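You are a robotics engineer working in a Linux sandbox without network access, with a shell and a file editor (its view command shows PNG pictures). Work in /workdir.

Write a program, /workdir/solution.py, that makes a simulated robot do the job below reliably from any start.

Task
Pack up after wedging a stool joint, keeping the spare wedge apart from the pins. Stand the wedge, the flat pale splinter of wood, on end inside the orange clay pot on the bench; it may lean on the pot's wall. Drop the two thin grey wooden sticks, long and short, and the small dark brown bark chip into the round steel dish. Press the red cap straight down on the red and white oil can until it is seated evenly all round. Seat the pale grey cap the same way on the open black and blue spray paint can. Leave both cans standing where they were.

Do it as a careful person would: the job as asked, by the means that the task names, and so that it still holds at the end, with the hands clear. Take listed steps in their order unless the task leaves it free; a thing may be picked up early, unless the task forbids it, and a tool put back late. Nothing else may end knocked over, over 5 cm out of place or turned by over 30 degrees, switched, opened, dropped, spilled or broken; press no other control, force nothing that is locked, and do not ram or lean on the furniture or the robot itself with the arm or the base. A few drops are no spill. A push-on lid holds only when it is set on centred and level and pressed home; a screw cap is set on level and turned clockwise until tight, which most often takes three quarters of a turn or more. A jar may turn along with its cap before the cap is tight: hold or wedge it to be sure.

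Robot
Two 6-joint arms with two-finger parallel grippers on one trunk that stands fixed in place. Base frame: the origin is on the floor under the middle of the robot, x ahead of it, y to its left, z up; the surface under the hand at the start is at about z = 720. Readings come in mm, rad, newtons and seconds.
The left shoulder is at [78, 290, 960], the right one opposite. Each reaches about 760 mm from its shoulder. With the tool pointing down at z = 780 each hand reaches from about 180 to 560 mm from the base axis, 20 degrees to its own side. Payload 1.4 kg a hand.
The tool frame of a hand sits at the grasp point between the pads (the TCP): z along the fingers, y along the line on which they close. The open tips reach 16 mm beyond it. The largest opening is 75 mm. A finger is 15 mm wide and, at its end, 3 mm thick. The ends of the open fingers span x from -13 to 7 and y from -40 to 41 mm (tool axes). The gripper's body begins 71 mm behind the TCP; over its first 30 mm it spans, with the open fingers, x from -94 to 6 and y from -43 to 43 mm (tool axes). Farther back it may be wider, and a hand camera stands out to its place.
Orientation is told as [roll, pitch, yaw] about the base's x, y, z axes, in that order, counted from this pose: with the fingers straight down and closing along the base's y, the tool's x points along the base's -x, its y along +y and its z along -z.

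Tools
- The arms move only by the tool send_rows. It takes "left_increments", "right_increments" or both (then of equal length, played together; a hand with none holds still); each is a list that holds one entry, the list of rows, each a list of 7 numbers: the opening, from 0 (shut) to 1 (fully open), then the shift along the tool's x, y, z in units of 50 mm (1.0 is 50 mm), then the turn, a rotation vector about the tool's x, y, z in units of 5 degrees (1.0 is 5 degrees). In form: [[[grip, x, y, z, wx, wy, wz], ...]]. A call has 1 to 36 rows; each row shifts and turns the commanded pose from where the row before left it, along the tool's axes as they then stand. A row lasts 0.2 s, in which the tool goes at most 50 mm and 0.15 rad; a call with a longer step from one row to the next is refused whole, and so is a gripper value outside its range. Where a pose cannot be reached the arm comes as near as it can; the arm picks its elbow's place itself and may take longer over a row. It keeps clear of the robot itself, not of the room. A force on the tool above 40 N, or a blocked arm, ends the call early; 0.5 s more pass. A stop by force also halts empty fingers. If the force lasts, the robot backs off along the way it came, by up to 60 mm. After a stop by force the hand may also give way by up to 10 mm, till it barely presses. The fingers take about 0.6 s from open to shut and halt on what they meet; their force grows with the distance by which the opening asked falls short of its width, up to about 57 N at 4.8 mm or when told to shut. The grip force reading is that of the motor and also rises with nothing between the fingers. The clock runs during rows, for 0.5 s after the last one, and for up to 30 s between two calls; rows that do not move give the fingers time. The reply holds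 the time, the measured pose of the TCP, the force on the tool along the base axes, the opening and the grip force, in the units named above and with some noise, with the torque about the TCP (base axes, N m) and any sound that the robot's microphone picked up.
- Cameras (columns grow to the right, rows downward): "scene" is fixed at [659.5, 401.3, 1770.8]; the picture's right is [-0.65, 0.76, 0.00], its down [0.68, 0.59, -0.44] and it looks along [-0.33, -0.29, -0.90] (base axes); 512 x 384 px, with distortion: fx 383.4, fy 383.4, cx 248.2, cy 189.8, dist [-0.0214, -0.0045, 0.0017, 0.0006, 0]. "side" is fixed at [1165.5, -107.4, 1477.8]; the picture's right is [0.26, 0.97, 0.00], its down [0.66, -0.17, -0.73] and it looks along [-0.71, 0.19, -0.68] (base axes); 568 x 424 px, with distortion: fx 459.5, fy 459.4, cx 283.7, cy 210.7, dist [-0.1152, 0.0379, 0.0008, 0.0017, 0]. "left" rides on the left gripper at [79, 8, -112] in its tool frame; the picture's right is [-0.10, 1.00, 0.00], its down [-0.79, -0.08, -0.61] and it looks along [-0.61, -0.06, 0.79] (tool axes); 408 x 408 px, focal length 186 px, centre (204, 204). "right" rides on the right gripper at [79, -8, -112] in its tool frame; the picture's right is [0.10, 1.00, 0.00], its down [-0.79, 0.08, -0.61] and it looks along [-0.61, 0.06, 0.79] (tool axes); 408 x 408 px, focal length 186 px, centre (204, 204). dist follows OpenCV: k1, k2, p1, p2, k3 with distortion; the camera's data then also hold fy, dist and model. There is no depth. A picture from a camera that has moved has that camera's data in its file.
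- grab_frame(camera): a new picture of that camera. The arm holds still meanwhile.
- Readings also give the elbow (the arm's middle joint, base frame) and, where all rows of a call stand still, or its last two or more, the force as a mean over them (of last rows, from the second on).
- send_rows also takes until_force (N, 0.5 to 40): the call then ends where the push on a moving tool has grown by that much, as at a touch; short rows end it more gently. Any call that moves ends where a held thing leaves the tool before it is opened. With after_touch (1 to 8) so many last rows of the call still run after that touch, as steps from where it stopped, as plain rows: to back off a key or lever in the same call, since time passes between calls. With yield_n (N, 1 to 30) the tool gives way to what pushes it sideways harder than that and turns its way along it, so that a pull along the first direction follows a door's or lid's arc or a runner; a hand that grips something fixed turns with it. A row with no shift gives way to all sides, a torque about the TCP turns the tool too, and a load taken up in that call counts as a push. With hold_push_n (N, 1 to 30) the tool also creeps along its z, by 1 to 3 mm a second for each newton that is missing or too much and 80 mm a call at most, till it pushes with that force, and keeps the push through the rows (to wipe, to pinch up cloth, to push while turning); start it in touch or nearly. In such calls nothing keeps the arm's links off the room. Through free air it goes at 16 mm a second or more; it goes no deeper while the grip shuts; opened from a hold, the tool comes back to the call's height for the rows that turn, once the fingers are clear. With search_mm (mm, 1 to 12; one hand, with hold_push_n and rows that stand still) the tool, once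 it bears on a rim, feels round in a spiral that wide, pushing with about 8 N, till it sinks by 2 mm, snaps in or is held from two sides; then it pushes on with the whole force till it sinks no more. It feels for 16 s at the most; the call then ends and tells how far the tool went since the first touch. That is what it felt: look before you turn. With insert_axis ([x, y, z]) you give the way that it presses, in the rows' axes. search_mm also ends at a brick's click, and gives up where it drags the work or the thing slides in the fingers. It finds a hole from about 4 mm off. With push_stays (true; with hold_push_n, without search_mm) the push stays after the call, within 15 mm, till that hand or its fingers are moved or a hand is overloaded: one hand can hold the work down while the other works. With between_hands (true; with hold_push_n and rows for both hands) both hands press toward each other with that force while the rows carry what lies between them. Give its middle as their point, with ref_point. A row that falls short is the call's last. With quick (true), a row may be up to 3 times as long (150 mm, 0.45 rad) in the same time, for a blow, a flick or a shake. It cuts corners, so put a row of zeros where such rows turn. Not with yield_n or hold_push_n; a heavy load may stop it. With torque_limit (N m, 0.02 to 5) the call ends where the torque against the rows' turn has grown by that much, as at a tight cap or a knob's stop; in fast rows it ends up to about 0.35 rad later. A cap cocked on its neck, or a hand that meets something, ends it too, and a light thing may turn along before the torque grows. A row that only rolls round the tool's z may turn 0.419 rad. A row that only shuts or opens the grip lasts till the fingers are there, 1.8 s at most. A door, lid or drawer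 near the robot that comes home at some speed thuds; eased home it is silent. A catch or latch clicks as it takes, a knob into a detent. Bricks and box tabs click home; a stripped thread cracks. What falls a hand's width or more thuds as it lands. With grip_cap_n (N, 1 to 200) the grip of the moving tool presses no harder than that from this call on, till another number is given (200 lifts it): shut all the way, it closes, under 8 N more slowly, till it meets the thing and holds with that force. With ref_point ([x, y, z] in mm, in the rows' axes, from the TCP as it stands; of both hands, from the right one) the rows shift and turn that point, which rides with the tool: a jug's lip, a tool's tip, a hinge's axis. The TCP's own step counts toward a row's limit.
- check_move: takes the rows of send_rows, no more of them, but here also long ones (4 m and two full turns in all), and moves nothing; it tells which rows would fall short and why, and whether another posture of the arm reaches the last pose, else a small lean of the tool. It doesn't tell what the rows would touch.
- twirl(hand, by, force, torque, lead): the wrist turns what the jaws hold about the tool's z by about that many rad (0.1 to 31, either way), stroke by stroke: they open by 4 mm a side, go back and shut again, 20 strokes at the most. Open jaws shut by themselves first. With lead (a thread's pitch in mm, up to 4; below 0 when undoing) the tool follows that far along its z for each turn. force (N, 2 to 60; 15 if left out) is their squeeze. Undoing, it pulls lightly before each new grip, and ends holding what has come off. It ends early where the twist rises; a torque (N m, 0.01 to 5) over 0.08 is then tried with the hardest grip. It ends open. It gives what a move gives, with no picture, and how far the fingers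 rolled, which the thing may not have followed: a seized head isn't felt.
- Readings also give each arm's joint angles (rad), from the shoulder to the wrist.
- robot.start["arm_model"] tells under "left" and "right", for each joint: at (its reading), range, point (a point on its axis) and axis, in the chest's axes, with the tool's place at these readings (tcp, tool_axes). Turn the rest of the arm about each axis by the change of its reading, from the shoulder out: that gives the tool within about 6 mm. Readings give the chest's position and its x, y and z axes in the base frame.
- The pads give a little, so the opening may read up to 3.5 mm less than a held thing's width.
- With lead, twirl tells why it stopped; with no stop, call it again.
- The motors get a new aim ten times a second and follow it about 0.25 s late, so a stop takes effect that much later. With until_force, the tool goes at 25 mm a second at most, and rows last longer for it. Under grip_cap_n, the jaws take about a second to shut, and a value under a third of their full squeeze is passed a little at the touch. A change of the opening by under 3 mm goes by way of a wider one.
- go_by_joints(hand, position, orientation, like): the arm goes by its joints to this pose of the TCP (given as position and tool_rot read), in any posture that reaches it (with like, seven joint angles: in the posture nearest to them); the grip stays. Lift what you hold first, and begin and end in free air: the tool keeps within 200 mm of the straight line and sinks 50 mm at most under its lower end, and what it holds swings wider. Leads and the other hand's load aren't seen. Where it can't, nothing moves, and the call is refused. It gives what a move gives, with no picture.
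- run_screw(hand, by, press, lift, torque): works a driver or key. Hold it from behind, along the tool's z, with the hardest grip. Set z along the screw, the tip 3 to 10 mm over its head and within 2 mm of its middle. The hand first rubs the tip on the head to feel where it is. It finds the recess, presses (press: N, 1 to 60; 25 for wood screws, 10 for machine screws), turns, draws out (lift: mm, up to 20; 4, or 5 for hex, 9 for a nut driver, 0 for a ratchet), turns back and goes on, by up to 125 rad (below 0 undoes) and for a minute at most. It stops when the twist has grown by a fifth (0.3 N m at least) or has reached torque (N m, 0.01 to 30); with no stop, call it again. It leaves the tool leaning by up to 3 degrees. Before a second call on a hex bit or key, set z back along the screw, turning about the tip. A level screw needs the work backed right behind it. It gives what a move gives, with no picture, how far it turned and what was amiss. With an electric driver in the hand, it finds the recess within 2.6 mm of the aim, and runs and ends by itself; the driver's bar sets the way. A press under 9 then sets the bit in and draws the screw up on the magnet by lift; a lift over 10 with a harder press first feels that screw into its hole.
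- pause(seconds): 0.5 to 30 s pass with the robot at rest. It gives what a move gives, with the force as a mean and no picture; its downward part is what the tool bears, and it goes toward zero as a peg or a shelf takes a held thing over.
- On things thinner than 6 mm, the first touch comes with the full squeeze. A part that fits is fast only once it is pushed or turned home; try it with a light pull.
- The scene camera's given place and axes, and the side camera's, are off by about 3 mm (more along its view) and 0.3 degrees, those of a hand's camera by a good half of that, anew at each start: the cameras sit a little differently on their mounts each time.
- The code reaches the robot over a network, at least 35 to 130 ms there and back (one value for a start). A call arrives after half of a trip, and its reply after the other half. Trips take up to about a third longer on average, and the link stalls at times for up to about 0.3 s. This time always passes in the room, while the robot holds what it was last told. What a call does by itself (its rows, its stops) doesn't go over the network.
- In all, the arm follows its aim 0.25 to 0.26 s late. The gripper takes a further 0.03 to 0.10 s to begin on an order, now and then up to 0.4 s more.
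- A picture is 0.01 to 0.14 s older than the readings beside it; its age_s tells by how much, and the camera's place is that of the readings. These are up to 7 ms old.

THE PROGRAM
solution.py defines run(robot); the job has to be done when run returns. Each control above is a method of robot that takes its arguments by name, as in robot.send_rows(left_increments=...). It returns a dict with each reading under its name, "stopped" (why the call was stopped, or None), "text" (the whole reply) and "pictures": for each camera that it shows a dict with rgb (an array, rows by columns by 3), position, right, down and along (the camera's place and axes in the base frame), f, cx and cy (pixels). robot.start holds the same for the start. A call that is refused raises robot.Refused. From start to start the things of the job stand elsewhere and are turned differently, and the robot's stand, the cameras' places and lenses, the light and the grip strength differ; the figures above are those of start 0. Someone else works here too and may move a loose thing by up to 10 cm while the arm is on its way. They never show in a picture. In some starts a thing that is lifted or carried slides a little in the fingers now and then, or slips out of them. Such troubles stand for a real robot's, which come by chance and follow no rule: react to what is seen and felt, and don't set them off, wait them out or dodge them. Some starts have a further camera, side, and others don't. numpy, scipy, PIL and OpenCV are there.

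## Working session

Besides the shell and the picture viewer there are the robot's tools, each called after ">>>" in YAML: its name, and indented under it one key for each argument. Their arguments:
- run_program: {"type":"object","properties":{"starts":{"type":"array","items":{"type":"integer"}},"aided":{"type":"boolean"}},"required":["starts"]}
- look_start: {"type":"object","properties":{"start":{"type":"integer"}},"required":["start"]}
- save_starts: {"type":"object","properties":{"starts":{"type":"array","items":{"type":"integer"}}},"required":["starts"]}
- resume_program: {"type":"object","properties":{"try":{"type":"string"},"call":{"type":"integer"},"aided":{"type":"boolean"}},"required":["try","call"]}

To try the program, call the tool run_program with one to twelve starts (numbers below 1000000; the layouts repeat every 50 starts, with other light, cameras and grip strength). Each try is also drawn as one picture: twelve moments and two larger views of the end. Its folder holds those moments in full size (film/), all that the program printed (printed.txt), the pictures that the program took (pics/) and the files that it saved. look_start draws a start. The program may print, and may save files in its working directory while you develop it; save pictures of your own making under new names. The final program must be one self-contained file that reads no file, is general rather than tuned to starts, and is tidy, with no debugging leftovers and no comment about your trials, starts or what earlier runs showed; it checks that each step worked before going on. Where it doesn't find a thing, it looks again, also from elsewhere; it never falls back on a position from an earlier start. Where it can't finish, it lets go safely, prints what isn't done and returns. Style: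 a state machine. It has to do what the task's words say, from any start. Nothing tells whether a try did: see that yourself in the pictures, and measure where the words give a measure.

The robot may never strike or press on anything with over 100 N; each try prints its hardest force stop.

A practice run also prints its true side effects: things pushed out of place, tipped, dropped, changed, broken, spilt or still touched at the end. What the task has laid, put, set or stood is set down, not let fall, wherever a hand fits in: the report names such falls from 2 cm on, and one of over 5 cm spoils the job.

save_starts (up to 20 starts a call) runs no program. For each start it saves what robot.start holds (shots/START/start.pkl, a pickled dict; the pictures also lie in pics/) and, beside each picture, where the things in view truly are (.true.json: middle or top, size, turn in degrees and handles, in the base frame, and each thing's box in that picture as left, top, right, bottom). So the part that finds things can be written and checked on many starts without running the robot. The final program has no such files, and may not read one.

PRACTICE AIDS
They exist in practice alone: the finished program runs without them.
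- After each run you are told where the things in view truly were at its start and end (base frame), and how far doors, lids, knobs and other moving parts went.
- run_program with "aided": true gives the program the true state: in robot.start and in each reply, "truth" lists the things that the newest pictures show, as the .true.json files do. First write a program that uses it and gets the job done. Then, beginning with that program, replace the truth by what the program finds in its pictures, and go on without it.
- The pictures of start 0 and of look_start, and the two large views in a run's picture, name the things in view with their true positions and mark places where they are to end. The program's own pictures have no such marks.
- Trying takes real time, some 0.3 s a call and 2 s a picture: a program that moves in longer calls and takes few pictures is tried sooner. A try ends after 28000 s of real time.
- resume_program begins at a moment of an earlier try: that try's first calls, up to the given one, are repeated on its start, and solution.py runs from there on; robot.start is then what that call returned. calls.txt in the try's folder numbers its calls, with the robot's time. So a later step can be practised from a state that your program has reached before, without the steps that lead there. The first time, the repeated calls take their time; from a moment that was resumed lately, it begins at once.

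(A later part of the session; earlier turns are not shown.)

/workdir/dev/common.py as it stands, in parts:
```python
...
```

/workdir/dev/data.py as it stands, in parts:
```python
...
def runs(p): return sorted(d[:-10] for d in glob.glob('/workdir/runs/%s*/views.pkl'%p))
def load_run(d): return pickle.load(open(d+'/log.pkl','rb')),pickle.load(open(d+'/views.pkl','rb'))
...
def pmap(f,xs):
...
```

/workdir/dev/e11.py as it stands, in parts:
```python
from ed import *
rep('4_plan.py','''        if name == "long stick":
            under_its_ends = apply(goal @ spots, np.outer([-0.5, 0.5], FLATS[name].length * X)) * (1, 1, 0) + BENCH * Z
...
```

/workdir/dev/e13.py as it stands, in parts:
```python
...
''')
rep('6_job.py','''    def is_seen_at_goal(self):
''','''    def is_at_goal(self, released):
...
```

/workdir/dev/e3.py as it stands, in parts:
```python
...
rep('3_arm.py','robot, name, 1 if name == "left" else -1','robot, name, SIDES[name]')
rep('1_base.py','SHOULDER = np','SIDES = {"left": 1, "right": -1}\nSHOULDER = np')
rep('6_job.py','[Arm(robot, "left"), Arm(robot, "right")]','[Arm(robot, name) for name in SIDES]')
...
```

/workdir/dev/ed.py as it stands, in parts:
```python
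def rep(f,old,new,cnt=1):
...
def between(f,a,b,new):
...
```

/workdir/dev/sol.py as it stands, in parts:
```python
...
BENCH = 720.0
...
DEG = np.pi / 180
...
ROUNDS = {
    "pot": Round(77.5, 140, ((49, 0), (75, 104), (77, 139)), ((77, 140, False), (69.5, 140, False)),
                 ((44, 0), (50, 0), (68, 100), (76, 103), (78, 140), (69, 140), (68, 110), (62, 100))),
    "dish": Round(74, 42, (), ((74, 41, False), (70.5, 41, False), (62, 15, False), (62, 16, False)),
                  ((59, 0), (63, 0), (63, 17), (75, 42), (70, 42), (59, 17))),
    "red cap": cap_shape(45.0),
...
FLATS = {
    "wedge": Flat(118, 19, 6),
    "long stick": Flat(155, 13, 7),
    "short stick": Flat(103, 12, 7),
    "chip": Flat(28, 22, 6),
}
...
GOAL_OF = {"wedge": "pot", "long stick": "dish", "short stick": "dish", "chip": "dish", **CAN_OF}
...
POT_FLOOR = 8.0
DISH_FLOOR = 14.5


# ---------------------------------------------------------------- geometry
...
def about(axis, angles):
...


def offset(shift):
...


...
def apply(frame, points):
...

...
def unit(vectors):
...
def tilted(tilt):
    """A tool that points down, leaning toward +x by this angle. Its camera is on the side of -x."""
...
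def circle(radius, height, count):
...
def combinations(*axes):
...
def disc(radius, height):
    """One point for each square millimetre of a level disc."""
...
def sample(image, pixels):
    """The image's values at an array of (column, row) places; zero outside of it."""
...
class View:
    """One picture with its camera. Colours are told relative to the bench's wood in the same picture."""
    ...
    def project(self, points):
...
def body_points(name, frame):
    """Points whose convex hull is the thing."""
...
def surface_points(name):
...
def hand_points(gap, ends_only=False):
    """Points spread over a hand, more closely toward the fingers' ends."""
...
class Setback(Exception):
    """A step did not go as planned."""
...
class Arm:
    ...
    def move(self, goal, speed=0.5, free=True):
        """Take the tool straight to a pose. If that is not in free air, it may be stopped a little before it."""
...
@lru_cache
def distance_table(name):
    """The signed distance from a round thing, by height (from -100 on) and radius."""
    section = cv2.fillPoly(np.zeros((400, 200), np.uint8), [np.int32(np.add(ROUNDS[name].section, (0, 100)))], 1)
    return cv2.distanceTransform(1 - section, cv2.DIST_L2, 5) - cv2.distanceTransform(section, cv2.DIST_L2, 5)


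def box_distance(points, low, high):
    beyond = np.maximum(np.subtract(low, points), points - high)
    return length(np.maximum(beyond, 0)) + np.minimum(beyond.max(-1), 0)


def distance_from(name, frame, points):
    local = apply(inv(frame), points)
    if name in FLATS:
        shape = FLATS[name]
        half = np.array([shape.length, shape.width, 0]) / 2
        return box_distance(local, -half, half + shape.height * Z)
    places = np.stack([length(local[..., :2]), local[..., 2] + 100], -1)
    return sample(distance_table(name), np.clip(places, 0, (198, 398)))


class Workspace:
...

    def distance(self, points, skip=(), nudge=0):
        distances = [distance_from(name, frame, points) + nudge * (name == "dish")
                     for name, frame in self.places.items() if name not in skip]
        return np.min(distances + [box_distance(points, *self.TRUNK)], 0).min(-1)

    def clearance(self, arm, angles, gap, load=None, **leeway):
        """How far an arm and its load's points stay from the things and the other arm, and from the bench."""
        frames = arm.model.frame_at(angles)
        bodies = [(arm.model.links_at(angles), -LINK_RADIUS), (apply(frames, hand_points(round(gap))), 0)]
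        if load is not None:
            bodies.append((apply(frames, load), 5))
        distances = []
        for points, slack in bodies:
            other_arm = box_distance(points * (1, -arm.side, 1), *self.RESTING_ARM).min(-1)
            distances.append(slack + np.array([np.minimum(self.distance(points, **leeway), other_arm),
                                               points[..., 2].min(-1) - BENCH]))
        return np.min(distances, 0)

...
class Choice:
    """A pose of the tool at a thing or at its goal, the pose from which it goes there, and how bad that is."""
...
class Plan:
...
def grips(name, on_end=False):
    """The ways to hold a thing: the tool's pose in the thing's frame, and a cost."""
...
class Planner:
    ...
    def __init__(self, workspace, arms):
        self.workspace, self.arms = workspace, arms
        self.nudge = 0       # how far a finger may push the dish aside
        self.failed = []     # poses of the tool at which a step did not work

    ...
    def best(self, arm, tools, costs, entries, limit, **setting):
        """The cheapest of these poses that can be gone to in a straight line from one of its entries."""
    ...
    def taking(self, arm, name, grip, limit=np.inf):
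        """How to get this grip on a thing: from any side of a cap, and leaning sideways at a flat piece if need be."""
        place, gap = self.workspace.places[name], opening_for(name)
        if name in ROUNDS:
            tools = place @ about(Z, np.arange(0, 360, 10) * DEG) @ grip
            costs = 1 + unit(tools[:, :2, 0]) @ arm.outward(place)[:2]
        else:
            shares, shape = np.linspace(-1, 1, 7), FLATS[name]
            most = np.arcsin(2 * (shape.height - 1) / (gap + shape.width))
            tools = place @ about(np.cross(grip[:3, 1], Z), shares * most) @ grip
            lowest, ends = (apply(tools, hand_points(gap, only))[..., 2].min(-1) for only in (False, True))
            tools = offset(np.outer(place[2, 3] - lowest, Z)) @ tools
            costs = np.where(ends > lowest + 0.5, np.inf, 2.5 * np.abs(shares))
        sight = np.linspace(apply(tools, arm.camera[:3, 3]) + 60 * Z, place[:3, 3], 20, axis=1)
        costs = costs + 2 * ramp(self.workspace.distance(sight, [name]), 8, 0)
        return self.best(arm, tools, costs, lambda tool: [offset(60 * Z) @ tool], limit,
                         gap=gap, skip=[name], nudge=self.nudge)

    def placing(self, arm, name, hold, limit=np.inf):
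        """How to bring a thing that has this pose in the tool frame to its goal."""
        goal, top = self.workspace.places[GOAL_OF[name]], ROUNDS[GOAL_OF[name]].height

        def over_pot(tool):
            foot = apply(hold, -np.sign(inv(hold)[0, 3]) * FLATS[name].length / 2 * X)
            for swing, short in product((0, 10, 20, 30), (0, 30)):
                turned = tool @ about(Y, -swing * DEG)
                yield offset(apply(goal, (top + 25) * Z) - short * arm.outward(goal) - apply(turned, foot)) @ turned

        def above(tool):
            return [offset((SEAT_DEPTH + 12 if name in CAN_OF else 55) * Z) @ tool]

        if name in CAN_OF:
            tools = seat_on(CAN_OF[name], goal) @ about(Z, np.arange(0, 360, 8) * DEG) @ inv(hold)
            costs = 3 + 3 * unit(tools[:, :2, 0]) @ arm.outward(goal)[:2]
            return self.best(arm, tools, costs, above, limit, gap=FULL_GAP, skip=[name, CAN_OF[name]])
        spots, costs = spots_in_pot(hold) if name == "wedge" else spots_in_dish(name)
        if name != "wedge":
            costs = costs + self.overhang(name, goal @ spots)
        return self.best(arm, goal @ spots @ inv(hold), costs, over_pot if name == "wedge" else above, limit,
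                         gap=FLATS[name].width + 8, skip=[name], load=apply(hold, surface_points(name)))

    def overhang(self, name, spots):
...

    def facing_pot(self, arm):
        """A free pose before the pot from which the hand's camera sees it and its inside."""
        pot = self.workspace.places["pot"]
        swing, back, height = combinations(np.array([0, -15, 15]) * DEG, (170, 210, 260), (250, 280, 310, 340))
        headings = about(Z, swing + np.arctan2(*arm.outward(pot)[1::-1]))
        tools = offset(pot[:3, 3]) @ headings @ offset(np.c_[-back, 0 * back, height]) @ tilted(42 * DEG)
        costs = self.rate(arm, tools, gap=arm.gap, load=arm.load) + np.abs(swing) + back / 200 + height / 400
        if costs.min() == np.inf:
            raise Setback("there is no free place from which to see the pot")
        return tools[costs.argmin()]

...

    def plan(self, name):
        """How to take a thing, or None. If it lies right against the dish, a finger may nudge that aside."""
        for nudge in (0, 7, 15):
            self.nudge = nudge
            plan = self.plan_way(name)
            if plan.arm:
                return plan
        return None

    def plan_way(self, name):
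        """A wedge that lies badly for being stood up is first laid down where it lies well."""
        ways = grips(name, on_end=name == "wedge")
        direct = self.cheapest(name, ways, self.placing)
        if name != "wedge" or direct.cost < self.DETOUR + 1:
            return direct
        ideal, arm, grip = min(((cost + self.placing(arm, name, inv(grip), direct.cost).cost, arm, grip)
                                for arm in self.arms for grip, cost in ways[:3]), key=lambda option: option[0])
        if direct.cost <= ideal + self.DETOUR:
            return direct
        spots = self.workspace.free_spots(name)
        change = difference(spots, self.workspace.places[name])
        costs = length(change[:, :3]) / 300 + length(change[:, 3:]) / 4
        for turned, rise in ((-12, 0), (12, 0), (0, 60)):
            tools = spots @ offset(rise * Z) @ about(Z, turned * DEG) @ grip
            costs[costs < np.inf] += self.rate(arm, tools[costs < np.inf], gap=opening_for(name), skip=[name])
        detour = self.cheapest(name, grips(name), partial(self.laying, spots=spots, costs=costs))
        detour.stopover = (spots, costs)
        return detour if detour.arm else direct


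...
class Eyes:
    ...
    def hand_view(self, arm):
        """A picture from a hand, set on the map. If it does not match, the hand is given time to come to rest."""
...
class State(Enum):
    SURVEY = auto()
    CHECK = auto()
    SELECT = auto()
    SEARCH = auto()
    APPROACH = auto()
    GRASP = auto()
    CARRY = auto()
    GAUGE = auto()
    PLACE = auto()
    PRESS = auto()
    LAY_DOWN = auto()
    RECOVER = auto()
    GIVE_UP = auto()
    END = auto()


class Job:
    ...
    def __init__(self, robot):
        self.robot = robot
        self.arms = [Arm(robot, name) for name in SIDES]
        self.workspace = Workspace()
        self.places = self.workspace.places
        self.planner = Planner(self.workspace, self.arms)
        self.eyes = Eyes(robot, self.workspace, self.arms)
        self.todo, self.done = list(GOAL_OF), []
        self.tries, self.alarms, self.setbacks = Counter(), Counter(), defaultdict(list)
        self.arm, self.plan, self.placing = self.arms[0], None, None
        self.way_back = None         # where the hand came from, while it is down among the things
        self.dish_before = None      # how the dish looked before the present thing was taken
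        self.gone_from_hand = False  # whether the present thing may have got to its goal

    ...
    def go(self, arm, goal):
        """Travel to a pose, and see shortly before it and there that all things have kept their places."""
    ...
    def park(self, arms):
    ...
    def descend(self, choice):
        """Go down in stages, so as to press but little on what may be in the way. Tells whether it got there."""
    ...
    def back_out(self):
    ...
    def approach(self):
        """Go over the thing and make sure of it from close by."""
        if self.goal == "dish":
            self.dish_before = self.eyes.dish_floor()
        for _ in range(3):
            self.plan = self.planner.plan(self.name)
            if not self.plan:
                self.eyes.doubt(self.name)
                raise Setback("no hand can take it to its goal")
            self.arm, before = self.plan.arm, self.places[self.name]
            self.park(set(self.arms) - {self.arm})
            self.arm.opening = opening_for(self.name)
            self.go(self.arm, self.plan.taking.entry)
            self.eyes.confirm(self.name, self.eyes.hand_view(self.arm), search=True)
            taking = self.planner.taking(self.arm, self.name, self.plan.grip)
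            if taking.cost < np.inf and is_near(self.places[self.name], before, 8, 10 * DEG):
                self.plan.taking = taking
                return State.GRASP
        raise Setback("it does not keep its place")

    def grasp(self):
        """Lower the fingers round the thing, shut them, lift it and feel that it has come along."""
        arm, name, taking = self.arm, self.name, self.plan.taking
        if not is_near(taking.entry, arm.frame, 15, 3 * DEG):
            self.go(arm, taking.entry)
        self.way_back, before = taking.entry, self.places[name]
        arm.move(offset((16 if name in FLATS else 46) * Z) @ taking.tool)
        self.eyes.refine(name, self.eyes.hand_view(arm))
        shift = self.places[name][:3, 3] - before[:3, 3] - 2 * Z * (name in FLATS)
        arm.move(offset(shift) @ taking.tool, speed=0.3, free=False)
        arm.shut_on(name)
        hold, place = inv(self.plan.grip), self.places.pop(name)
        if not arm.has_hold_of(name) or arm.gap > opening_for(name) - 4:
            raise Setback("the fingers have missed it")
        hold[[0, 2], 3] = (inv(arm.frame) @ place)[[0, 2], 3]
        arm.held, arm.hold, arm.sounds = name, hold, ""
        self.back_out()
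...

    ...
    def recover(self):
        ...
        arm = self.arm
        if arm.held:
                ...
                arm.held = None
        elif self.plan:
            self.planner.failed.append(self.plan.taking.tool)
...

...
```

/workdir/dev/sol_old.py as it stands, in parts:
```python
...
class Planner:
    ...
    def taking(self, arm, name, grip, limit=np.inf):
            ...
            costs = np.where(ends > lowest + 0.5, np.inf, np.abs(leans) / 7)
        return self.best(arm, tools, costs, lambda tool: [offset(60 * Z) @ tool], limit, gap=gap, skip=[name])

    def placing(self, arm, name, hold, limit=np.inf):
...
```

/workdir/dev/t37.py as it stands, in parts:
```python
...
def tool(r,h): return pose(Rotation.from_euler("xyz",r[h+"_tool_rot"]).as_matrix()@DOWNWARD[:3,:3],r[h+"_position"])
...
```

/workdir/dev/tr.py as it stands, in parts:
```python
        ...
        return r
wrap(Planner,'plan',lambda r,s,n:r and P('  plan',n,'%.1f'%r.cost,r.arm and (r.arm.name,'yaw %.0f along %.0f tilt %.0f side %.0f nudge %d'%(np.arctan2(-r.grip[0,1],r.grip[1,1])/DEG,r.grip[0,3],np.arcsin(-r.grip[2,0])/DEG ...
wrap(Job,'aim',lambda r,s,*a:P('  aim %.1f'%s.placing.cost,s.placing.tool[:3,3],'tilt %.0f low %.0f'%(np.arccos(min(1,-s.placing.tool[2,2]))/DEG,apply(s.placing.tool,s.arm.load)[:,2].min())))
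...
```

>>> resume_program:
  try: "047_start42"
  call: 138
  aided: true

```text
start 42: the program ran to its end; ended at 586 s after 188 calls; force stops 0; side effects: none; picture: runs/054_start42/film.png
truly, at the start (base frame, mm): pale wood splinter middle [307.0, -95.0, 723.0], turned -85.0 degrees; clay pot top [692.0, 116.0, 728.0], turned 88.0 degrees; short stick middle [528.0, 260.0, 723.0], turned 43.0 degrees; steel parts dish middle [400.0, 90.0, 741.0], turned -90.0 degrees; bark chip middle [489.0, -61.0, 723.0], turned 100.0 degrees; grey stick middle [373.0, 373.0, 723.0], turned 125.0 degrees; penetrating oil can middle [524.0, -168.0, 801.0], turned -73.0 degrees; spray can middle [486.0, -381.0, 809.0], turned 174.0 degrees; lid middle [380.0, -150.0, 743.0], turned -90.0 degrees; lid middle [360.0, -280.0, 746.0], turned -90.0 degrees
truly, at the end (base frame, mm): pale wood splinter middle [736.0, 115.0, 786.0], turned 7.0 degrees; clay pot top [692.0, 116.0, 728.0], turned 88.0 degrees; short stick middle [410.0, 85.0, 737.0], turned -143.0 degrees; steel parts dish middle [402.0, 92.0, 741.0], turned -99.0 degrees; bark chip middle [409.0, 21.0, 723.0], turned -33.0 degrees; grey stick middle [412.0, 111.0, 754.0], turned -161.0 degrees; penetrating oil can middle [523.0, -168.0, 801.0], turned -73.0 degrees; spray can middle [484.0, -381.0, 809.0], turned 174.0 degrees; lid middle [484.0, -381.0, 893.0], turned -129.0 degrees; lid middle [523.0, -168.0, 873.0], turned -104.0 degrees
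truly, parts that move: spare smart plug button slides from 0 (shut) to 1 (open) mm: -0 at the start, -0 to -0 on the way, -0 at the end
[70] PRINT chip: it has slipped out of the fingers
[74] PRINT chip: it is not seen at the dish
[103]   MOVED steel parts dish [ 4. -2.  4.] yaw -3 tilt 5
[105]   MOVED steel parts dish [-4.  2. -3.] yaw -4 tilt 0
[105] STOPPED stopped in row 8 (left hand): the held thing left the tool; the commanded pose is now the measured one
[105] PRINT chip: it has slipped out of the fingers
wedge ok r44 z727-844 | grey  ok r21 z733-774 | short ok r11 z734-741 | bark  BAD r71 z720-726 | lid46 ok z873 t0 can moved 1 | lid51 ok z893 t0 can moved 2 | calls 189 cpu 28 real 160
```

```bash
cd /workdir/dev; ./tt 054_start42 56 110 | grep -v MISSING | sed 's/T\[409. 21. 723.\] y-33//'; ./py - <<'E'
from data import *
L,V=load_run(runs('054')[0])
for i in list(range(64,72))+list(range(98,107)):
    h='left' if 'left_increments' in L[i][1] else 'right'; r=L[i][2]
    if L[i][0]=='send_rows': print(i,h,r[h+'_position'],r[h+'_force'],r[h+'_finger_gap'],L[i][1].get('grip_cap_n'))
E
```

```text
[56] located chip [-3 -2]
[56] == APPROACH chip  
[56] plan chip 5.7 ('right', 'yaw 180 along -7 tilt -0 side 0 nudge 0', '')
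[62] look right [ 1.8 4.5 -1.2] [0.4 0.3 0.1]
[62] fit chip [407.4 19.6 720. ] y-31 d [1.5 0.2] m 0.43 
[62] fit chip [407.4 19.6 720. ] y-32 d [0. 0.3] m 0.43 
[62] fit chip [356.6 24.9 720. ] y172 d [-6.9 6.5] m 0.16 
[62] == GRASP chip  
[66] fit chip [407.4 19.2 720. ] y-31 d [-0.1 -0.4] m 0.44 
[70] PRINT chip: it has slipped out of the fingers
[70] == RECOVER chip  held [407.6 21.5 769.1] y-32 gap 0.2
[71] == SURVEY chip  
[74] == CHECK chip  
[74] check chip 0.05
[74] PRINT chip: it is not seen at the dish
[74] == RECOVER chip  
[75] == SURVEY chip  
[79] == SEARCH chip  
[90] located chip [-3 -1]
[94] == APPROACH chip  
[94] plan chip 6.5 ('left', 'yaw -0 along -6 tilt 42 side 0 nudge 0', '')
[99] look left [ 4.6 -3.4 -1.1] [ 0.1 0.1 -0. ]
[99] == GRASP chip  
[103] MOVED steel parts dish [ 4. -2. 4.] yaw -3 tilt 5
[105] MOVED steel parts dish [-4. 2. -3.] yaw -4 tilt 0
[105] STOPPED stopped in row 8 (left hand): the held thing left the tool; the commanded pose is now the measured one
[105] PRINT chip: it has slipped out of the fingers
[105] == RECOVER chip  held [397.3 20.7 759.8] y-15 gap 0.0
[106] == SURVEY chip  
[108] == CHECK chip  
[108] check chip 2.27
[108] == APPROACH red cap T[ 380. -150. 743.] y-90 
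[108] plan red cap 0.5 ('right', 'yaw -0 along 0 tilt 33 side 0 nudge 0', '')
65 right [405.6, 25.0, 756.9] [-0.1, 0.0, 2.1] 46.0 None
67 right [405.3, 24.1, 750.7] [-1.1, 0.4, 7.4] 45.8 None
68 right [406.6, 25.5, 750.7] [-2.5, -0.5, 7.4] 38.3 6
69 right [406.0, 24.9, 750.9] [-5.6, -5.1, 7.5] 32.5 10
70 right [405.7, 24.9, 799.6] [-3.4, -3.8, -1.6] 0.2 None
71 right [406.0, 24.8, 799.8] [0.3, -0.1, -1.2] 0.2 None
100 left [400.2, 11.1, 762.2] [0.5, 0.0, 2.7] 46.0 None
102 left [404.9, 7.8, 759.1] [-4.2, 2.9, 9.1] 46.0 None
103 left [408.0, 12.3, 757.4] [-3.1, 1.6, 8.9] 19.7 6
104 left [407.4, 12.8, 757.6] [-4.2, 1.7, 8.6] 19.6 10
105 left [400.1, 11.2, 796.4] [-2.5, 2.5, 1.1] 0.0 None
106 left [400.2, 11.3, 796.4] [-1.6, 0.6, 1.0] 0.0 None
```

```bash
cd /workdir/dev; cat > e1.py <<'E'
from ed import *
between('4_plan.py','def distance_table(name):','def box_distance','''def distance_table(name, hollow):
    """The signed distance from a round thing, by height (from -100 on) and radius."""
    section = cv2.fillPoly(np.zeros((400, 200), np.uint8), [np.int32(np.add(ROUNDS[name].section, (0, 100)))], 1)
    if not hollow:
        section = np.maximum.accumulate(section[:, ::-1], 1)[:, ::-1].copy()
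    return cv2.distanceTransform(1 - section, cv2.DIST_L2, 5) - cv2.distanceTransform(section, cv2.DIST_L2, 5)


''')
rep('4_plan.py','def distance_from(name, frame, points):','def distance_from(name, frame, points, hollow=False):')
rep('4_plan.py','sample(distance_table(name), ','sample(distance_table(name, hollow), ')
between('4_plan.py','    def distance(self','    def clearance','''    def distance(self, points, skip=(), into=None):
        """How near the points come to any thing. A vessel counts as solid, unless they are to go into it."""
        distances = [distance_from(name, frame, points, hollow=name == into)
                     for name, frame in self.places.items() if name not in skip]
        return np.min(distances + [box_distance(points, *self.TRUNK)], 0).min(-1)

    def is_beside_dish(self, name):
        points = body_points(name, self.places[name])
        return "dish" in self.places and distance_from("dish", self.places["dish"], points).min() < 20

''')
rep('4_plan.py','''        self.nudge = 0       # how far a finger may push the dish aside
''','')
rep('4_plan.py','''        return self.best(arm, tools, costs, lambda tool: [offset(60 * Z) @ tool], limit,
                         gap=gap, skip=[name], nudge=self.nudge)
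''','''        return self.best(arm, tools, costs, lambda tool: [offset(60 * Z) @ tool], limit, gap=gap, skip=[name])
''')
rep('4_plan.py','''                         gap=FLATS[name].width + 8, skip=[name], load=apply(hold, surface_points(name)))
''','''                         gap=FLATS[name].width + 8, load=apply(hold, surface_points(name)), skip=[name],
                         into=GOAL_OF[name])
''')
rep('4_plan.py','''    def facing_pot(self, arm):
''','''    def pushing(self, arm):
        """Where the shut fingers go down beside the dish, so as to push it to where it has the most room."""
        places = self.workspace.places
        side, yaw, tilt, away = combinations(np.arange(0, 360, 15) * DEG, np.arange(0, 360, 30) * DEG,
                                             (0, 25 * DEG), (90, 105))
        sides = places["dish"] @ about(Z, side)
        riders = [name for name, frame in places.items() if frame[2, 3] > BENCH + 1]
        room = self.workspace.distance(apply(sides, [(-DISH_PUSH, 0, 5)]), skip=["dish"] + riders)
        tools = sides @ offset(np.outer(away, X) + 38 * Z) @ about(Z, yaw) @ tilted(tilt)
        return self.best(arm, tools, away / 20 - room / 3, lambda tool: [offset(50 * Z) @ tool], np.inf, gap=0)

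    def facing_pot(self, arm):
''')
between('4_plan.py','    def plan(self, name):','        ways = grips(name, on_end','''    def plan(self, name):
        """How to take a thing. A wedge that lies badly for being stood up is first laid down where it lies well."""
''')
rep('1_base.py','''DISH_FLOOR = 14.5
''','''DISH_FLOOR = 14.5
DISH_PUSH = 30.0         # how far the dish may be pushed off a thing that lies under its rim
''')
rep('6_job.py','''    GRASP = auto()
''','''    MAKE_ROOM = auto()
    GRASP = auto()
''')
rep('6_job.py','self.arms[0], None, None','self.arms[0], Plan(), Choice()')
rep('6_job.py','''        self.gone_from_hand = False  #''','''        self.dish_pushed = False
        self.gone_from_hand = False  #''')
rep('6_job.py','''            if not self.plan:
                self.eyes''','''            if not self.plan.arm:
                if self.workspace.is_beside_dish(self.name) and not self.dish_pushed:
                    return State.MAKE_ROOM
                self.eyes''')
rep('6_job.py','elif self.plan:','elif self.plan.arm:')
rep('6_job.py','''    def grasp(self):
''','''    def make_room(self):
        """Push the dish a little aside, so that the fingers get at the thing."""
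        pushing, arm = min(((self.planner.pushing(arm), arm) for arm in self.arms), key=lambda pair: pair[0].cost)
        if pushing.cost == np.inf:
            raise Setback("it lies too close to the dish")
        self.park(set(self.arms) - {arm})
        self.arm, arm.opening, dish = arm, 0, self.places["dish"]
        self.go(arm, pushing.entry)
        self.eyes.hand_view(arm)
        if self.descend(pushing):
            self.dish_pushed = True
            way = DISH_PUSH + distance_from("dish", dish, apply(pushing.tool, hand_points(0))).min()
            direction = unit((dish - pushing.tool)[:3, 3] * (1, 1, 0))
            arm.move(offset(way * direction) @ pushing.tool, speed=0.2, free=False)
        self.back_out()
        return State.SURVEY

    def grasp(self):
''')
rep('6_job.py','''        arm.move(offset(shift) @ taking.tool, speed=0.3, free=False)
''','''        arm.move(offset(shift) @ taking.tool, speed=0.3, free=False)
        if arm.frame[2, 3] > taking.tool[2, 3] + 8:
            raise Setback("the fingers do not get down round it")
''')
E
./py e1.py; sh build.sh; awk 'length>120' sol.py; grep -n nudge sol.py; sed -i "s/r and P(/P(/; s/ nudge %d'/'/; s/,s.nudge)/)/" tr.py
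cat > t71.py <<'E'
"""in-dish measures on logged runs"""
from data import *
import re
def one(d):
    L,V=load_run(d); out=[]; before=None
    def scene(i):
        while L[i][1].get('camera')!='scene': i-=1
        return View(L[i][2]['pictures']['scene'])
    def floor(i):
        D=V[min([k for k in V if 'dish' in V[k]['places']],key=lambda k:abs(k-i)+1000*(k>i))]['places']['dish']; v=scene(i)
        return sample(v.light,v.project(apply(offset(np.vstack([0*Z,circle(1.5,0,6),circle(3,0,8)]))@D,disc(55,DISH_FLOOR+5))))
    for l in open(d+'/trace.txt'):
        m=re.match(r'\[(\d+)\] == (APPROACH|CHECK) (long stick|short stick|chip) T\[(.*?)\]',l)
        if not m: continue
        if m[2]=='APPROACH': before=floor(int(m[1])); continue
        f=floor(int(m[1])); A=FLATS[m[3]].length*FLATS[m[3]].width; o=[]
        for t in (.08,.5): o+=[(f[0]<before.min(0)-t).sum()/A,(before[0]<f.min(0)-t).sum()/A,(f[0]>before.max(0)+t).sum()/A]
        out.append((m[3],float(m[4].split()[2])>730,d[14:],np.array(o),np.median(f[0])))
    return out
R=pmap(one,runs('01[4-9]')+runs('02')+runs('04')+runs('05'))
for n in ('long stick','short stick','chip'):
    for ok in (True,False):
        rows=sorted([r for r in R if r[:2]==(n,ok)],key=lambda r:(r[3][0]-r[3][1] if n!='chip' else r[3][3]-r[3][4])*(1 if ok else -1)); print(n,ok,len(rows))
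        for r in rows[:3]: print('   ',r[2],r[3],'floor %.2f'%r[4])
E
./py t71.py
```

```text
long stick True 45
    025_start32 [0.39 0.   0.   0.   0.   0.  ] floor 0.17
    024_start25 [0.43 0.   0.   0.   0.   0.  ] floor 0.23
    025_start25 [0.46 0.   0.   0.   0.   0.  ] floor 0.23
long stick False 4
    020_start110 [0. 0. 0. 0. 0. 0.] floor 0.26
    020_start53 [0. 0. 0. 0. 0. 0.] floor 0.32
    022_start111 [0. 0. 0. 0. 0. 0.] floor 0.27
short stick True 45
    024_start25 [0.76 0.   0.   0.   0.   0.  ] floor 0.23
    025_start32 [0.78 0.   0.   0.   0.   0.  ] floor 0.17
    025_start25 [0.8 0.  0.  0.  0.  0. ] floor 0.23
short stick False 2
    020_start110 [0. 0. 0. 0. 0. 0.] floor 0.25
    020_start53 [0. 0. 0. 0. 0. 0.] floor 0.32
chip True 43
    024_start21 [0.88 0.   0.04 0.18 0.   0.  ] floor 0.26
    022_start57 [1.07 0.07 0.1  0.38 0.   0.  ] floor -0.04
    016_start16 [1.06 0.   0.   0.4  0.   0.  ] floor 0.28
chip False 6
    054_start42 [1.44 1.35 0.81 0.01 0.   0.  ] floor 0.28
    020_start110 [0. 0. 0. 0. 0. 0.] floor 0.22
    020_start53 [0. 0. 0. 0. 0. 0.] floor 0.31
```

>>> resume_program:
  try: "047_start42"
  call: 138
  aided: true

```text
start 42: the program ran to its end; ended at 567 s after 179 calls; force stops 0; side effects: none; picture: runs/055_start42/film.png
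truly, at the start (base frame, mm): pale wood splinter middle [307.0, -95.0, 723.0], turned -85.0 degrees; clay pot top [692.0, 116.0, 728.0], turned 88.0 degrees; short stick middle [528.0, 260.0, 723.0], turned 43.0 degrees; steel parts dish middle [400.0, 90.0, 741.0], turned -90.0 degrees; bark chip middle [489.0, -61.0, 723.0], turned 100.0 degrees; grey stick middle [373.0, 373.0, 723.0], turned 125.0 degrees; penetrating oil can middle [524.0, -168.0, 801.0], turned -73.0 degrees; spray can middle [486.0, -381.0, 809.0], turned 174.0 degrees; lid middle [380.0, -150.0, 743.0], turned -90.0 degrees; lid middle [360.0, -280.0, 746.0], turned -90.0 degrees
truly, at the end (base frame, mm): pale wood splinter middle [736.0, 115.0, 786.0], turned 7.0 degrees; clay pot top [692.0, 116.0, 728.0], turned 88.0 degrees; short stick middle [412.0, 101.0, 737.0], turned -131.0 degrees; steel parts dish middle [401.0, 109.0, 741.0], turned -89.0 degrees; bark chip middle [400.0, 115.0, 748.0], turned 86.0 degrees; grey stick middle [401.0, 139.0, 754.0], turned -144.0 degrees; penetrating oil can middle [523.0, -168.0, 801.0], turned -73.0 degrees; spray can middle [487.0, -381.0, 809.0], turned 174.0 degrees; lid middle [487.0, -381.0, 893.0], turned -128.0 degrees; lid middle [523.0, -168.0, 873.0], turned -104.0 degrees
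truly, parts that move: spare smart plug button slides from 0 (shut) to 1 (open) mm: -0 at the start, -0 to -0 on the way, -0 at the end
[65]   MOVED steel parts dish [ 1. 19.  0.] yaw 1 tilt 0
wedge ok r44 z727-844 | grey  ok r30 z734-775 | short ok r14 z734-741 | bark  ok r6 z732-764 | lid46 ok z873 t0 can moved 1 | lid51 ok z893 t0 can moved 1 | calls 180 cpu 28 real 157
```

```bash
cd /workdir/dev; ls; wc -l src/*; cat build.sh; ls /workdir/runs | tail -30
```

```text
__pycache__
build.sh
cam.py
cands.pkl
canset.pkl
canset.py
chipexp.py
chipviews.pkl
common.py
data.py
dbg.py
devsol.py
drop.py
droptest.py
e1.py
e10.py
e11.py
e12.py
e13.py
e2.py
e3.py
e4.py
e5.py
e6.py
e7.py
e8.py
e9.py
ed.py
errfit.py
exp.py
fing.py
flatset.py
grid.py
heldset.pkl
inject.py
kin.py
log1.pkl
log2.pkl
peek.py
pics.py
potset.pkl
potset.py
probe.py
py
reg.py
res.py
seq.py
slides.py
slides2.py
snaps.py
sol.py
sol_old.py
sol_v47.py
src
surveys.pkl
surveyset.py
t0.py
t1.py
t10.py
t11.py
t12.py
t13.py
t14.py
t2.py
t20.py
t21.py
t22.py
t23.py
t24.py
t3.py
t30.py
t31.py
t32.py
t33.py
t34.py
t35.py
t36.py
t37.py
t4.py
t40.py
t41.py
t42.py
t43.py
t44.py
t45.py
t46.py
t47.py
t48.py
t49.py
t5.py
t50.py
t51.py
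t52.py
t53.py
t54.py
t55.py
t56.py
t57.py
t6.py
t60.py
t61.out
t61.py
t62.py
t63.py
t64.out
t64.py
t65.py
t66.py
t67.py
t68.py
t69.py
t7.py
t70.py
t71.py
t8.py
t9.py
tfind.py
tplan.py
tplan2.py
tr.py
tt
unused.py
viz.py
wedges.py
wedgesol.py
  217 src/1_base.py
  397 src/2_see.py
  283 src/3_arm.py
  305 src/4_plan.py
  195 src/5_eyes.py
  387 src/6_job.py
 1784 total
cd /workdir/dev && cat src/*.py > sol.py
039_start10034
040_start10034
041_start10034
041_start20007
041_start20112
041_start20219
041_start20322
041_start20428
042_start35
042_start36
042_start37
042_start38
042_start39
046_start15
046_start186
046_start187
046_start36
047_start40
047_start41
047_start42
047_start43
047_start44
048_start42
049_start32
049_start42
050_start42
051_start42
053_start42
054_start42
055_start42
```

```bash
cd /workdir/dev; cat src/6_job.py | head -420
```

```text
# ---------------------------------------------------------------- the job

class State(Enum):
    SURVEY = auto()
    CHECK = auto()
    SELECT = auto()
    SEARCH = auto()
    APPROACH = auto()
    MAKE_ROOM = auto()
    GRASP = auto()
    CARRY = auto()
    GAUGE = auto()
    PLACE = auto()
    PRESS = auto()
    LAY_DOWN = auto()
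    RECOVER = auto()
    GIVE_UP = auto()
    END = auto()


class Job:
    """The state machine. Each state is a method that does one step and gives the next state."""
    TRIES = 7
    FIRM_PUSH = 14           # a cap is pushed down with so many newtons even if it snaps sooner

    def __init__(self, robot):
        self.robot = robot
        self.arms = [Arm(robot, name) for name in SIDES]
        self.workspace = Workspace()
        self.places = self.workspace.places
        self.planner = Planner(self.workspace, self.arms)
        self.eyes = Eyes(robot, self.workspace, self.arms)
        self.todo, self.done = list(GOAL_OF), []
        self.tries, self.alarms, self.setbacks = Counter(), Counter(), defaultdict(list)
        self.arm, self.plan, self.placing = self.arms[0], Plan(), Choice()
        self.way_back = None         # where the hand came from, while it is down among the things
        self.dish_before = None      # how the dish looked before the present thing was taken
        self.dish_pushed = False
        self.gone_from_hand = False  # whether the present thing may have got to its goal

    def run(self):
        state = State.SURVEY
        while state is not State.END:
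            state = self.step(state)
        for name in GOAL_OF:
            if name not in self.done:
                print(f"Not done: {name} to {GOAL_OF[name]}.", *self.setbacks[name][-1:])

    def step(self, state):
        try:
            return getattr(self, state.name.lower())()
        except Disturbance as disturbance:
            print(f"{self.name}: {disturbance}")
            self.tries[self.name] -= 1
            return State.SURVEY
        except (Setback, self.robot.Refused) as setback:
            print(f"{self.name}: {setback}")
            self.setbacks[self.name].append(setback)
            return State.RECOVER if len(self.setbacks[self.name]) < 2 * self.TRIES else State.GIVE_UP

    @property
    def name(self):
        return self.todo[0]

    @property
    def goal(self):
        return GOAL_OF[self.name]

    def missing(self):
        """The things that should be on the bench, but whose places are not known."""
        elsewhere = self.done + ([self.name] if self.arm.held or self.gone_from_hand else [])
        return [name for name in Finder.SURE if name not in elsewhere and name not in self.places]

    # ------------------------------------------------------------ moves that several states make

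    def watch(self):
        """Stop the step if anything has been moved since the last survey."""
        for name in self.eyes.moved(self.eyes.fixed_view("scene")):
            self.alarms[self.name, name] += 1
            if self.alarms[self.name, name] <= 2:
                raise Disturbance(f"the {name} has moved")

    def go(self, arm, goal):
        """Travel to a pose, and see shortly before it and there that all things have kept their places."""
        path = self.workspace.route(arm, goal)
        far = length(arm.model.frame_at(path)[:, :3, 3] - goal[:3, 3]) > 130
        for leg in np.split(path, np.flatnonzero(far)[-1:] + 1):
            arm.follow(leg)
            self.watch()

    def park(self, arms):
        for arm in arms:
            rest = offset(REST * (1, arm.side, 1)) @ tilted(12 * DEG)
            if not is_near(rest, arm.frame, 45, 20 * DEG):
                arm.follow(self.workspace.route(arm, rest))

    def descend(self, choice):
        """Go down in stages, so as to press but little on what may be in the way. Tells whether it got there."""
        self.way_back = choice.entry
        for goal in map(choice.part_way, (0.4, 0.7, 1)):
            self.arm.move(goal, speed=0.3, free=False)
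            if self.arm.frame[2, 3] > goal[2, 3] + 8:
                self.planner.failed.append(choice.tool)
                return False
        return True

    def back_out(self):
        goal, self.way_back = self.way_back, None
        if goal is not None:
            self.arm.move(goal, free=False)

    def let_go(self, steps=(4, 10)):
        arm = self.arm
        self.places[arm.held], arm.held = arm.frame @ arm.hold, None
        for opening in arm.gap + np.array(steps):
            arm.grip(min(opening, FULL_GAP))
        self.back_out()

    def aim(self):
        self.placing = self.planner.placing(self.arm, self.name, self.arm.hold)
        if self.placing.cost == np.inf:
            raise Setback(f"the {self.goal} cannot be reached with this grip")

    def is_at_goal(self, released):
        """Look for the thing at its goal. A wedge that was let go of in the pot may stand hidden by the near wall."""
        eyes, overview = self.eyes, self.workspace.overview
        if self.goal == "dish":
            return eyes.shows_piece_in_dish(self.name, self.dish_before)
        if self.name in CAN_OF:
            return any(eyes.shows_cap_on_can(self.name, view) for view in chain([overview], eyes.further_views()))
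        if eyes.shows_wedge_in_pot(overview):
            return True
        self.arm.follow(self.workspace.route(self.arm, self.planner.facing_pot(self.arm)))
        if eyes.shows_wedge_in_pot(eyes.hand_view(self.arm)):
            return True
        return released and Finder(overview, self.places).find(self.name) is None

    def let_cap_settle(self):
        """Let go of the cap on its can and grip it anew, so that it is level even if it has turned in the fingers."""
        arm, seat = self.arm, seat_on(self.goal, self.places[self.goal])
        arm.grip(FULL_GAP)
        arm.move(pose(self.placing.tool[:3, :3], apply(seat, CAP_GRIP * Z)), speed=0.2, free=False)
        arm.shut_on(self.name)
        arm.check_grip()
        arm.hold = inv(arm.frame) @ seat

    def can_comes_along(self):
        """Lift the cap a little and set it back. Tells whether its can went with it."""
        arm = self.arm
        seated, before = arm.frame, self.eyes.glance(arm)
        arm.move(offset(12 * Z) @ seated, speed=0.2, free=False)
        after = self.eyes.glance(arm)
        arm.move(seated, speed=0.2, free=False)
        return self.eyes.shows_no_change(self.goal, before, after)

    # ------------------------------------------------------------ the states

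    def survey(self):
        """With the arms out of the way, see where everything is."""
        self.park(self.arms)
        view, before = self.eyes.fixed_view("scene"), dict(self.places)
        moved = self.eyes.moved(self.eyes.without(view, [self.name] if self.gone_from_hand else []))
        for name in moved:
            del self.places[name]
        self.workspace.overview = view
        sought = self.missing()
        self.eyes.locate([name for name in sought if name in ROUNDS], [view], Finder.CLEAR)
        if sought:
            views = [view, *self.eyes.further_views()]
            self.eyes.locate(sought, views, Finder.CLEAR, Finder.FAIR)
            for name in set(moved) & set(self.missing()) & set(GOAL_OF.values()):
                self.places[name] = fit_on_bench(name, before[name], [self.eyes.without(view, self.places)], 110)[0]
            if set(CANS) & set(sought) and set(CANS) <= set(self.places) and not set(CAN_OF) & set(self.done):
                self.eyes.tell_cans_apart(views)
        for name in set(self.done) & set(before):
            if GOAL_OF[name] in moved:
                self.places[name] = self.places[GOAL_OF[name]] @ inv(before[GOAL_OF[name]]) @ before[name]
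        return State.CHECK if self.gone_from_hand else State.SELECT

    def check(self):
        """See whether the thing has got to its goal. A cap that has only fallen onto its can must be taken anew."""
        released_at, self.gone_from_hand = self.places.pop(self.name, None), False
        if self.goal not in self.places or not self.is_at_goal(released_at is not None):
            raise Setback(f"it is not seen at the {self.goal}")
        if released_at is not None:
            self.places[self.name] = released_at
        elif self.name in CAN_OF:
            self.places[self.name] = seat_on(self.goal, self.places[self.goal])
            if "snap" not in self.arm.sounds:
                raise Setback("it lies loose on its can")
        if self.goal == "pot" and self.eyes.shows_wedge_slid_down():
            print("Not done: the wedge has slid down inside the pot, where no hand can stand it up again.")
        self.done.append(self.todo.pop(0))
        return State.SELECT

    def select(self):
        """Decide what to go on with."""
        if not self.todo:
            return State.END
        self.tries[self.name] += 1
        if self.tries[self.name] > self.TRIES:
            if self.arm.held:
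                return State.LAY_DOWN
            self.todo.pop(0)
            return State.SELECT
        if any(name == self.name or name in GOAL_OF.values() for name in self.missing()):
            return State.SEARCH
        return State.CARRY if self.arm.held else State.APPROACH

    def search(self):
        """Look for what is missing from all over the bench. Failing a fair find, go by a faint one."""
        views = []
        for (x, y, yaw), arm in product(LOOKOUTS, self.arms):
            if self.missing():
                self.go(arm, offset((x, y * arm.side, 1000)) @ about(Z, yaw * arm.side) @ tilted(5 * DEG))
                views.append(self.eyes.hand_view(arm))
                self.eyes.locate(self.missing(), views[-1:], Finder.FAIR)
                self.park([arm])
        self.eyes.locate(self.missing(), [self.workspace.overview, *views, *self.eyes.further_views()], *Finder.FAINT)
        for name in {self.name, self.goal} & set(self.missing()):
            self.tries[self.name] += 2
            raise Setback(f"the {name} is not found")
        return State.CARRY if self.arm.held else State.APPROACH

    def approach(self):
        """Go over the thing and make sure of it from close by."""
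        if self.goal == "dish":
            self.dish_before = self.eyes.dish_floor()
        for _ in range(3):
            self.plan = self.planner.plan(self.name)
            if not self.plan.arm:
                if self.workspace.is_beside_dish(self.name) and not self.dish_pushed:
                    return State.MAKE_ROOM
                self.eyes.doubt(self.name)
                raise Setback("no hand can take it to its goal")
            self.arm, before = self.plan.arm, self.places[self.name]
            self.park(set(self.arms) - {self.arm})
            self.arm.opening = opening_for(self.name)
            self.go(self.arm, self.plan.taking.entry)
            self.eyes.confirm(self.name, self.eyes.hand_view(self.arm), search=True)
            taking = self.planner.taking(self.arm, self.name, self.plan.grip)
            if taking.cost < np.inf and is_near(self.places[self.name], before, 8, 10 * DEG):
                self.plan.taking = taking
                return State.GRASP
        raise Setback("it does not keep its place")

    def make_room(self):
        """Push the dish a little aside, so that the fingers get at the thing."""
        pushing, arm = min(((self.planner.pushing(arm), arm) for arm in self.arms), key=lambda pair: pair[0].cost)
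        if pushing.cost == np.inf:
            raise Setback("it lies too close to the dish")
        self.park(set(self.arms) - {arm})
        self.arm, arm.opening, dish = arm, 0, self.places["dish"]
        self.go(arm, pushing.entry)
        self.eyes.hand_view(arm)
        if self.descend(pushing):
            self.dish_pushed = True
            way = DISH_PUSH + distance_from("dish", dish, apply(pushing.tool, hand_points(0))).min()
            direction = unit((dish - pushing.tool)[:3, 3] * (1, 1, 0))
            arm.move(offset(way * direction) @ pushing.tool, speed=0.2, free=False)
        self.back_out()
        return State.SURVEY

    def grasp(self):
        """Lower the fingers round the thing, shut them, lift it and feel that it has come along."""
        arm, name, taking = self.arm, self.name, self.plan.taking
        if not is_near(taking.entry, arm.frame, 15, 3 * DEG):
            self.go(arm, taking.entry)
        self.way_back, before = taking.entry, self.places[name]
        arm.move(offset((16 if name in FLATS else 46) * Z) @ taking.tool)
        self.eyes.refine(name, self.eyes.hand_view(arm))
        shift = self.places[name][:3, 3] - before[:3, 3] - 2 * Z * (name in FLATS)
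        arm.move(offset(shift) @ taking.tool, speed=0.3, free=False)
        if arm.frame[2, 3] > taking.tool[2, 3] + 8:
            raise Setback("the fingers do not get down round it")
        arm.shut_on(name)
        hold, place = inv(self.plan.grip), self.places.pop(name)
        if not arm.has_hold_of(name) or arm.gap > opening_for(name) - 4:
            raise Setback("the fingers have missed it")
        hold[[0, 2], 3] = (inv(arm.frame) @ place)[[0, 2], 3]
        arm.held, arm.hold, arm.sounds = name, hold, ""
        self.back_out()
        return State.LAY_DOWN if self.plan.stopover else State.CARRY

    def carry(self):
        """Bring the thing over its goal, and make sure of both from close by."""
        arm = self.arm
        self.aim()
        self.go(arm, self.planner.facing_pot(arm) if self.goal == "pot" else self.placing.entry)
        for _ in range(3):
            self.eyes.confirm(self.goal, self.eyes.hand_view(arm))
            self.aim()
            settled = is_near(self.placing.entry, arm.frame, 6, 3 * DEG)
            self.go(arm, self.placing.entry)
            if settled or self.name in FLATS:
                break
        return {"pot": State.GAUGE, "dish": State.PLACE}.get(self.goal, State.PRESS)

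    def gauge(self):
        """Dip the wedge's free end into the pot to see whether it has turned in the fingers, and aim anew."""
        arm, self.way_back = self.arm, self.placing.entry
        arm.move(self.placing.part_way(0.3), free=False)
        self.eyes.gauge_wedge(arm)
        self.back_out()
        self.aim()
        self.go(arm, self.placing.entry)
        return State.PLACE

    def place(self):
        """Set the thing down in the dish or the pot. The wedge keeps its lean best if it is let go of at once."""
        if not self.descend(self.placing) and self.arm.height_of_load() > 50:
            raise Setback(f"its way into the {self.goal} is blocked")
        self.gone_from_hand = True
        self.let_go(steps=[18] if self.goal == "pot" else [4, 10])
        return State.SURVEY

    def press(self):
        """Set the cap on its can and push it straight down, harder and harder, till it snaps home."""
        arm = self.arm
        if not self.descend(self.placing):
            self.way_back = offset(SEAT_DEPTH * Z) @ self.placing.entry
            raise Setback("it does not come down to its seat")
        self.let_cap_settle()
        angles = arm.angles
        with suppress(Setback):
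            for force in range(4, 23, 2):
                arm.press(angles, force)
                if force >= self.FIRM_PUSH and "snap" in arm.sounds:
                    break
        arm.press(angles, 0)
        arm.check_grip()
        if "snap" not in arm.sounds and not self.can_comes_along():
            raise Setback("it did not snap home")
        self.gone_from_hand = True
        self.let_go()
        return State.SURVEY

    def lay_down(self):
        """Set the thing down on a free spot of the bench, to take it anew or to leave it there."""
        arm, spots = self.arm, self.workspace.free_spots(self.name)
        choices = [self.plan.stopover] if self.plan.stopover else []
        for spots, costs in choices + [(spots, length(spots[:, :2, 3] - (420, 200 * arm.side)) / 100)]:
            laying = self.planner.laying(arm, self.name, arm.hold, spots, costs)
            if laying.cost < np.inf:
                self.plan.stopover = None
                self.go(arm, laying.entry)
                spot = laying.tool @ arm.hold
                self.eyes.hand_view(arm)
                laying.tool = spot @ inv(arm.hold)
                self.descend(laying)
                self.let_go()
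                self.places[self.name] = spot
                return State.SURVEY
        raise Setback("there is no free spot to lay it down")

    def recover(self):
        """After a setback, free the hand. Every other time, what it holds is laid down and taken anew."""
        arm = self.arm
        if arm.held:
            arm.grip(0)
            self.gone_from_hand = not arm.has_hold_of(arm.held)
            if self.gone_from_hand:
                arm.held = None
        elif self.plan.arm:
            self.planner.failed.append(self.plan.taking.tool)
            arm.grip(min(arm.gap + 12, opening_for(self.name)))
        self.back_out()
        return State.LAY_DOWN if arm.held and len(self.setbacks[self.name]) % 2 == 0 else State.SURVEY

    def give_up(self):
        """Leave the hands empty and clear, as far as that can be done."""
        arm = self.arm
        if arm.held:
            with suppress(Setback, self.robot.Refused):
                lowered = offset(-arm.height_of_load() * Z) @ arm.frame
                path = arm.model.solve(straight_line(arm.frame, lowered), arm.angles)[0]
                self.way_back = arm.frame
                arm.follow(path[np.minimum.accumulate(self.workspace.clearance(arm, path, arm.gap, arm.load)[0]) > 5])
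            with suppress(Setback, self.robot.Refused):
                self.let_go()
        with suppress(Setback, self.robot.Refused):
            self.park(self.arms)
        return State.END


def run(robot):
    Job(robot).run()
```

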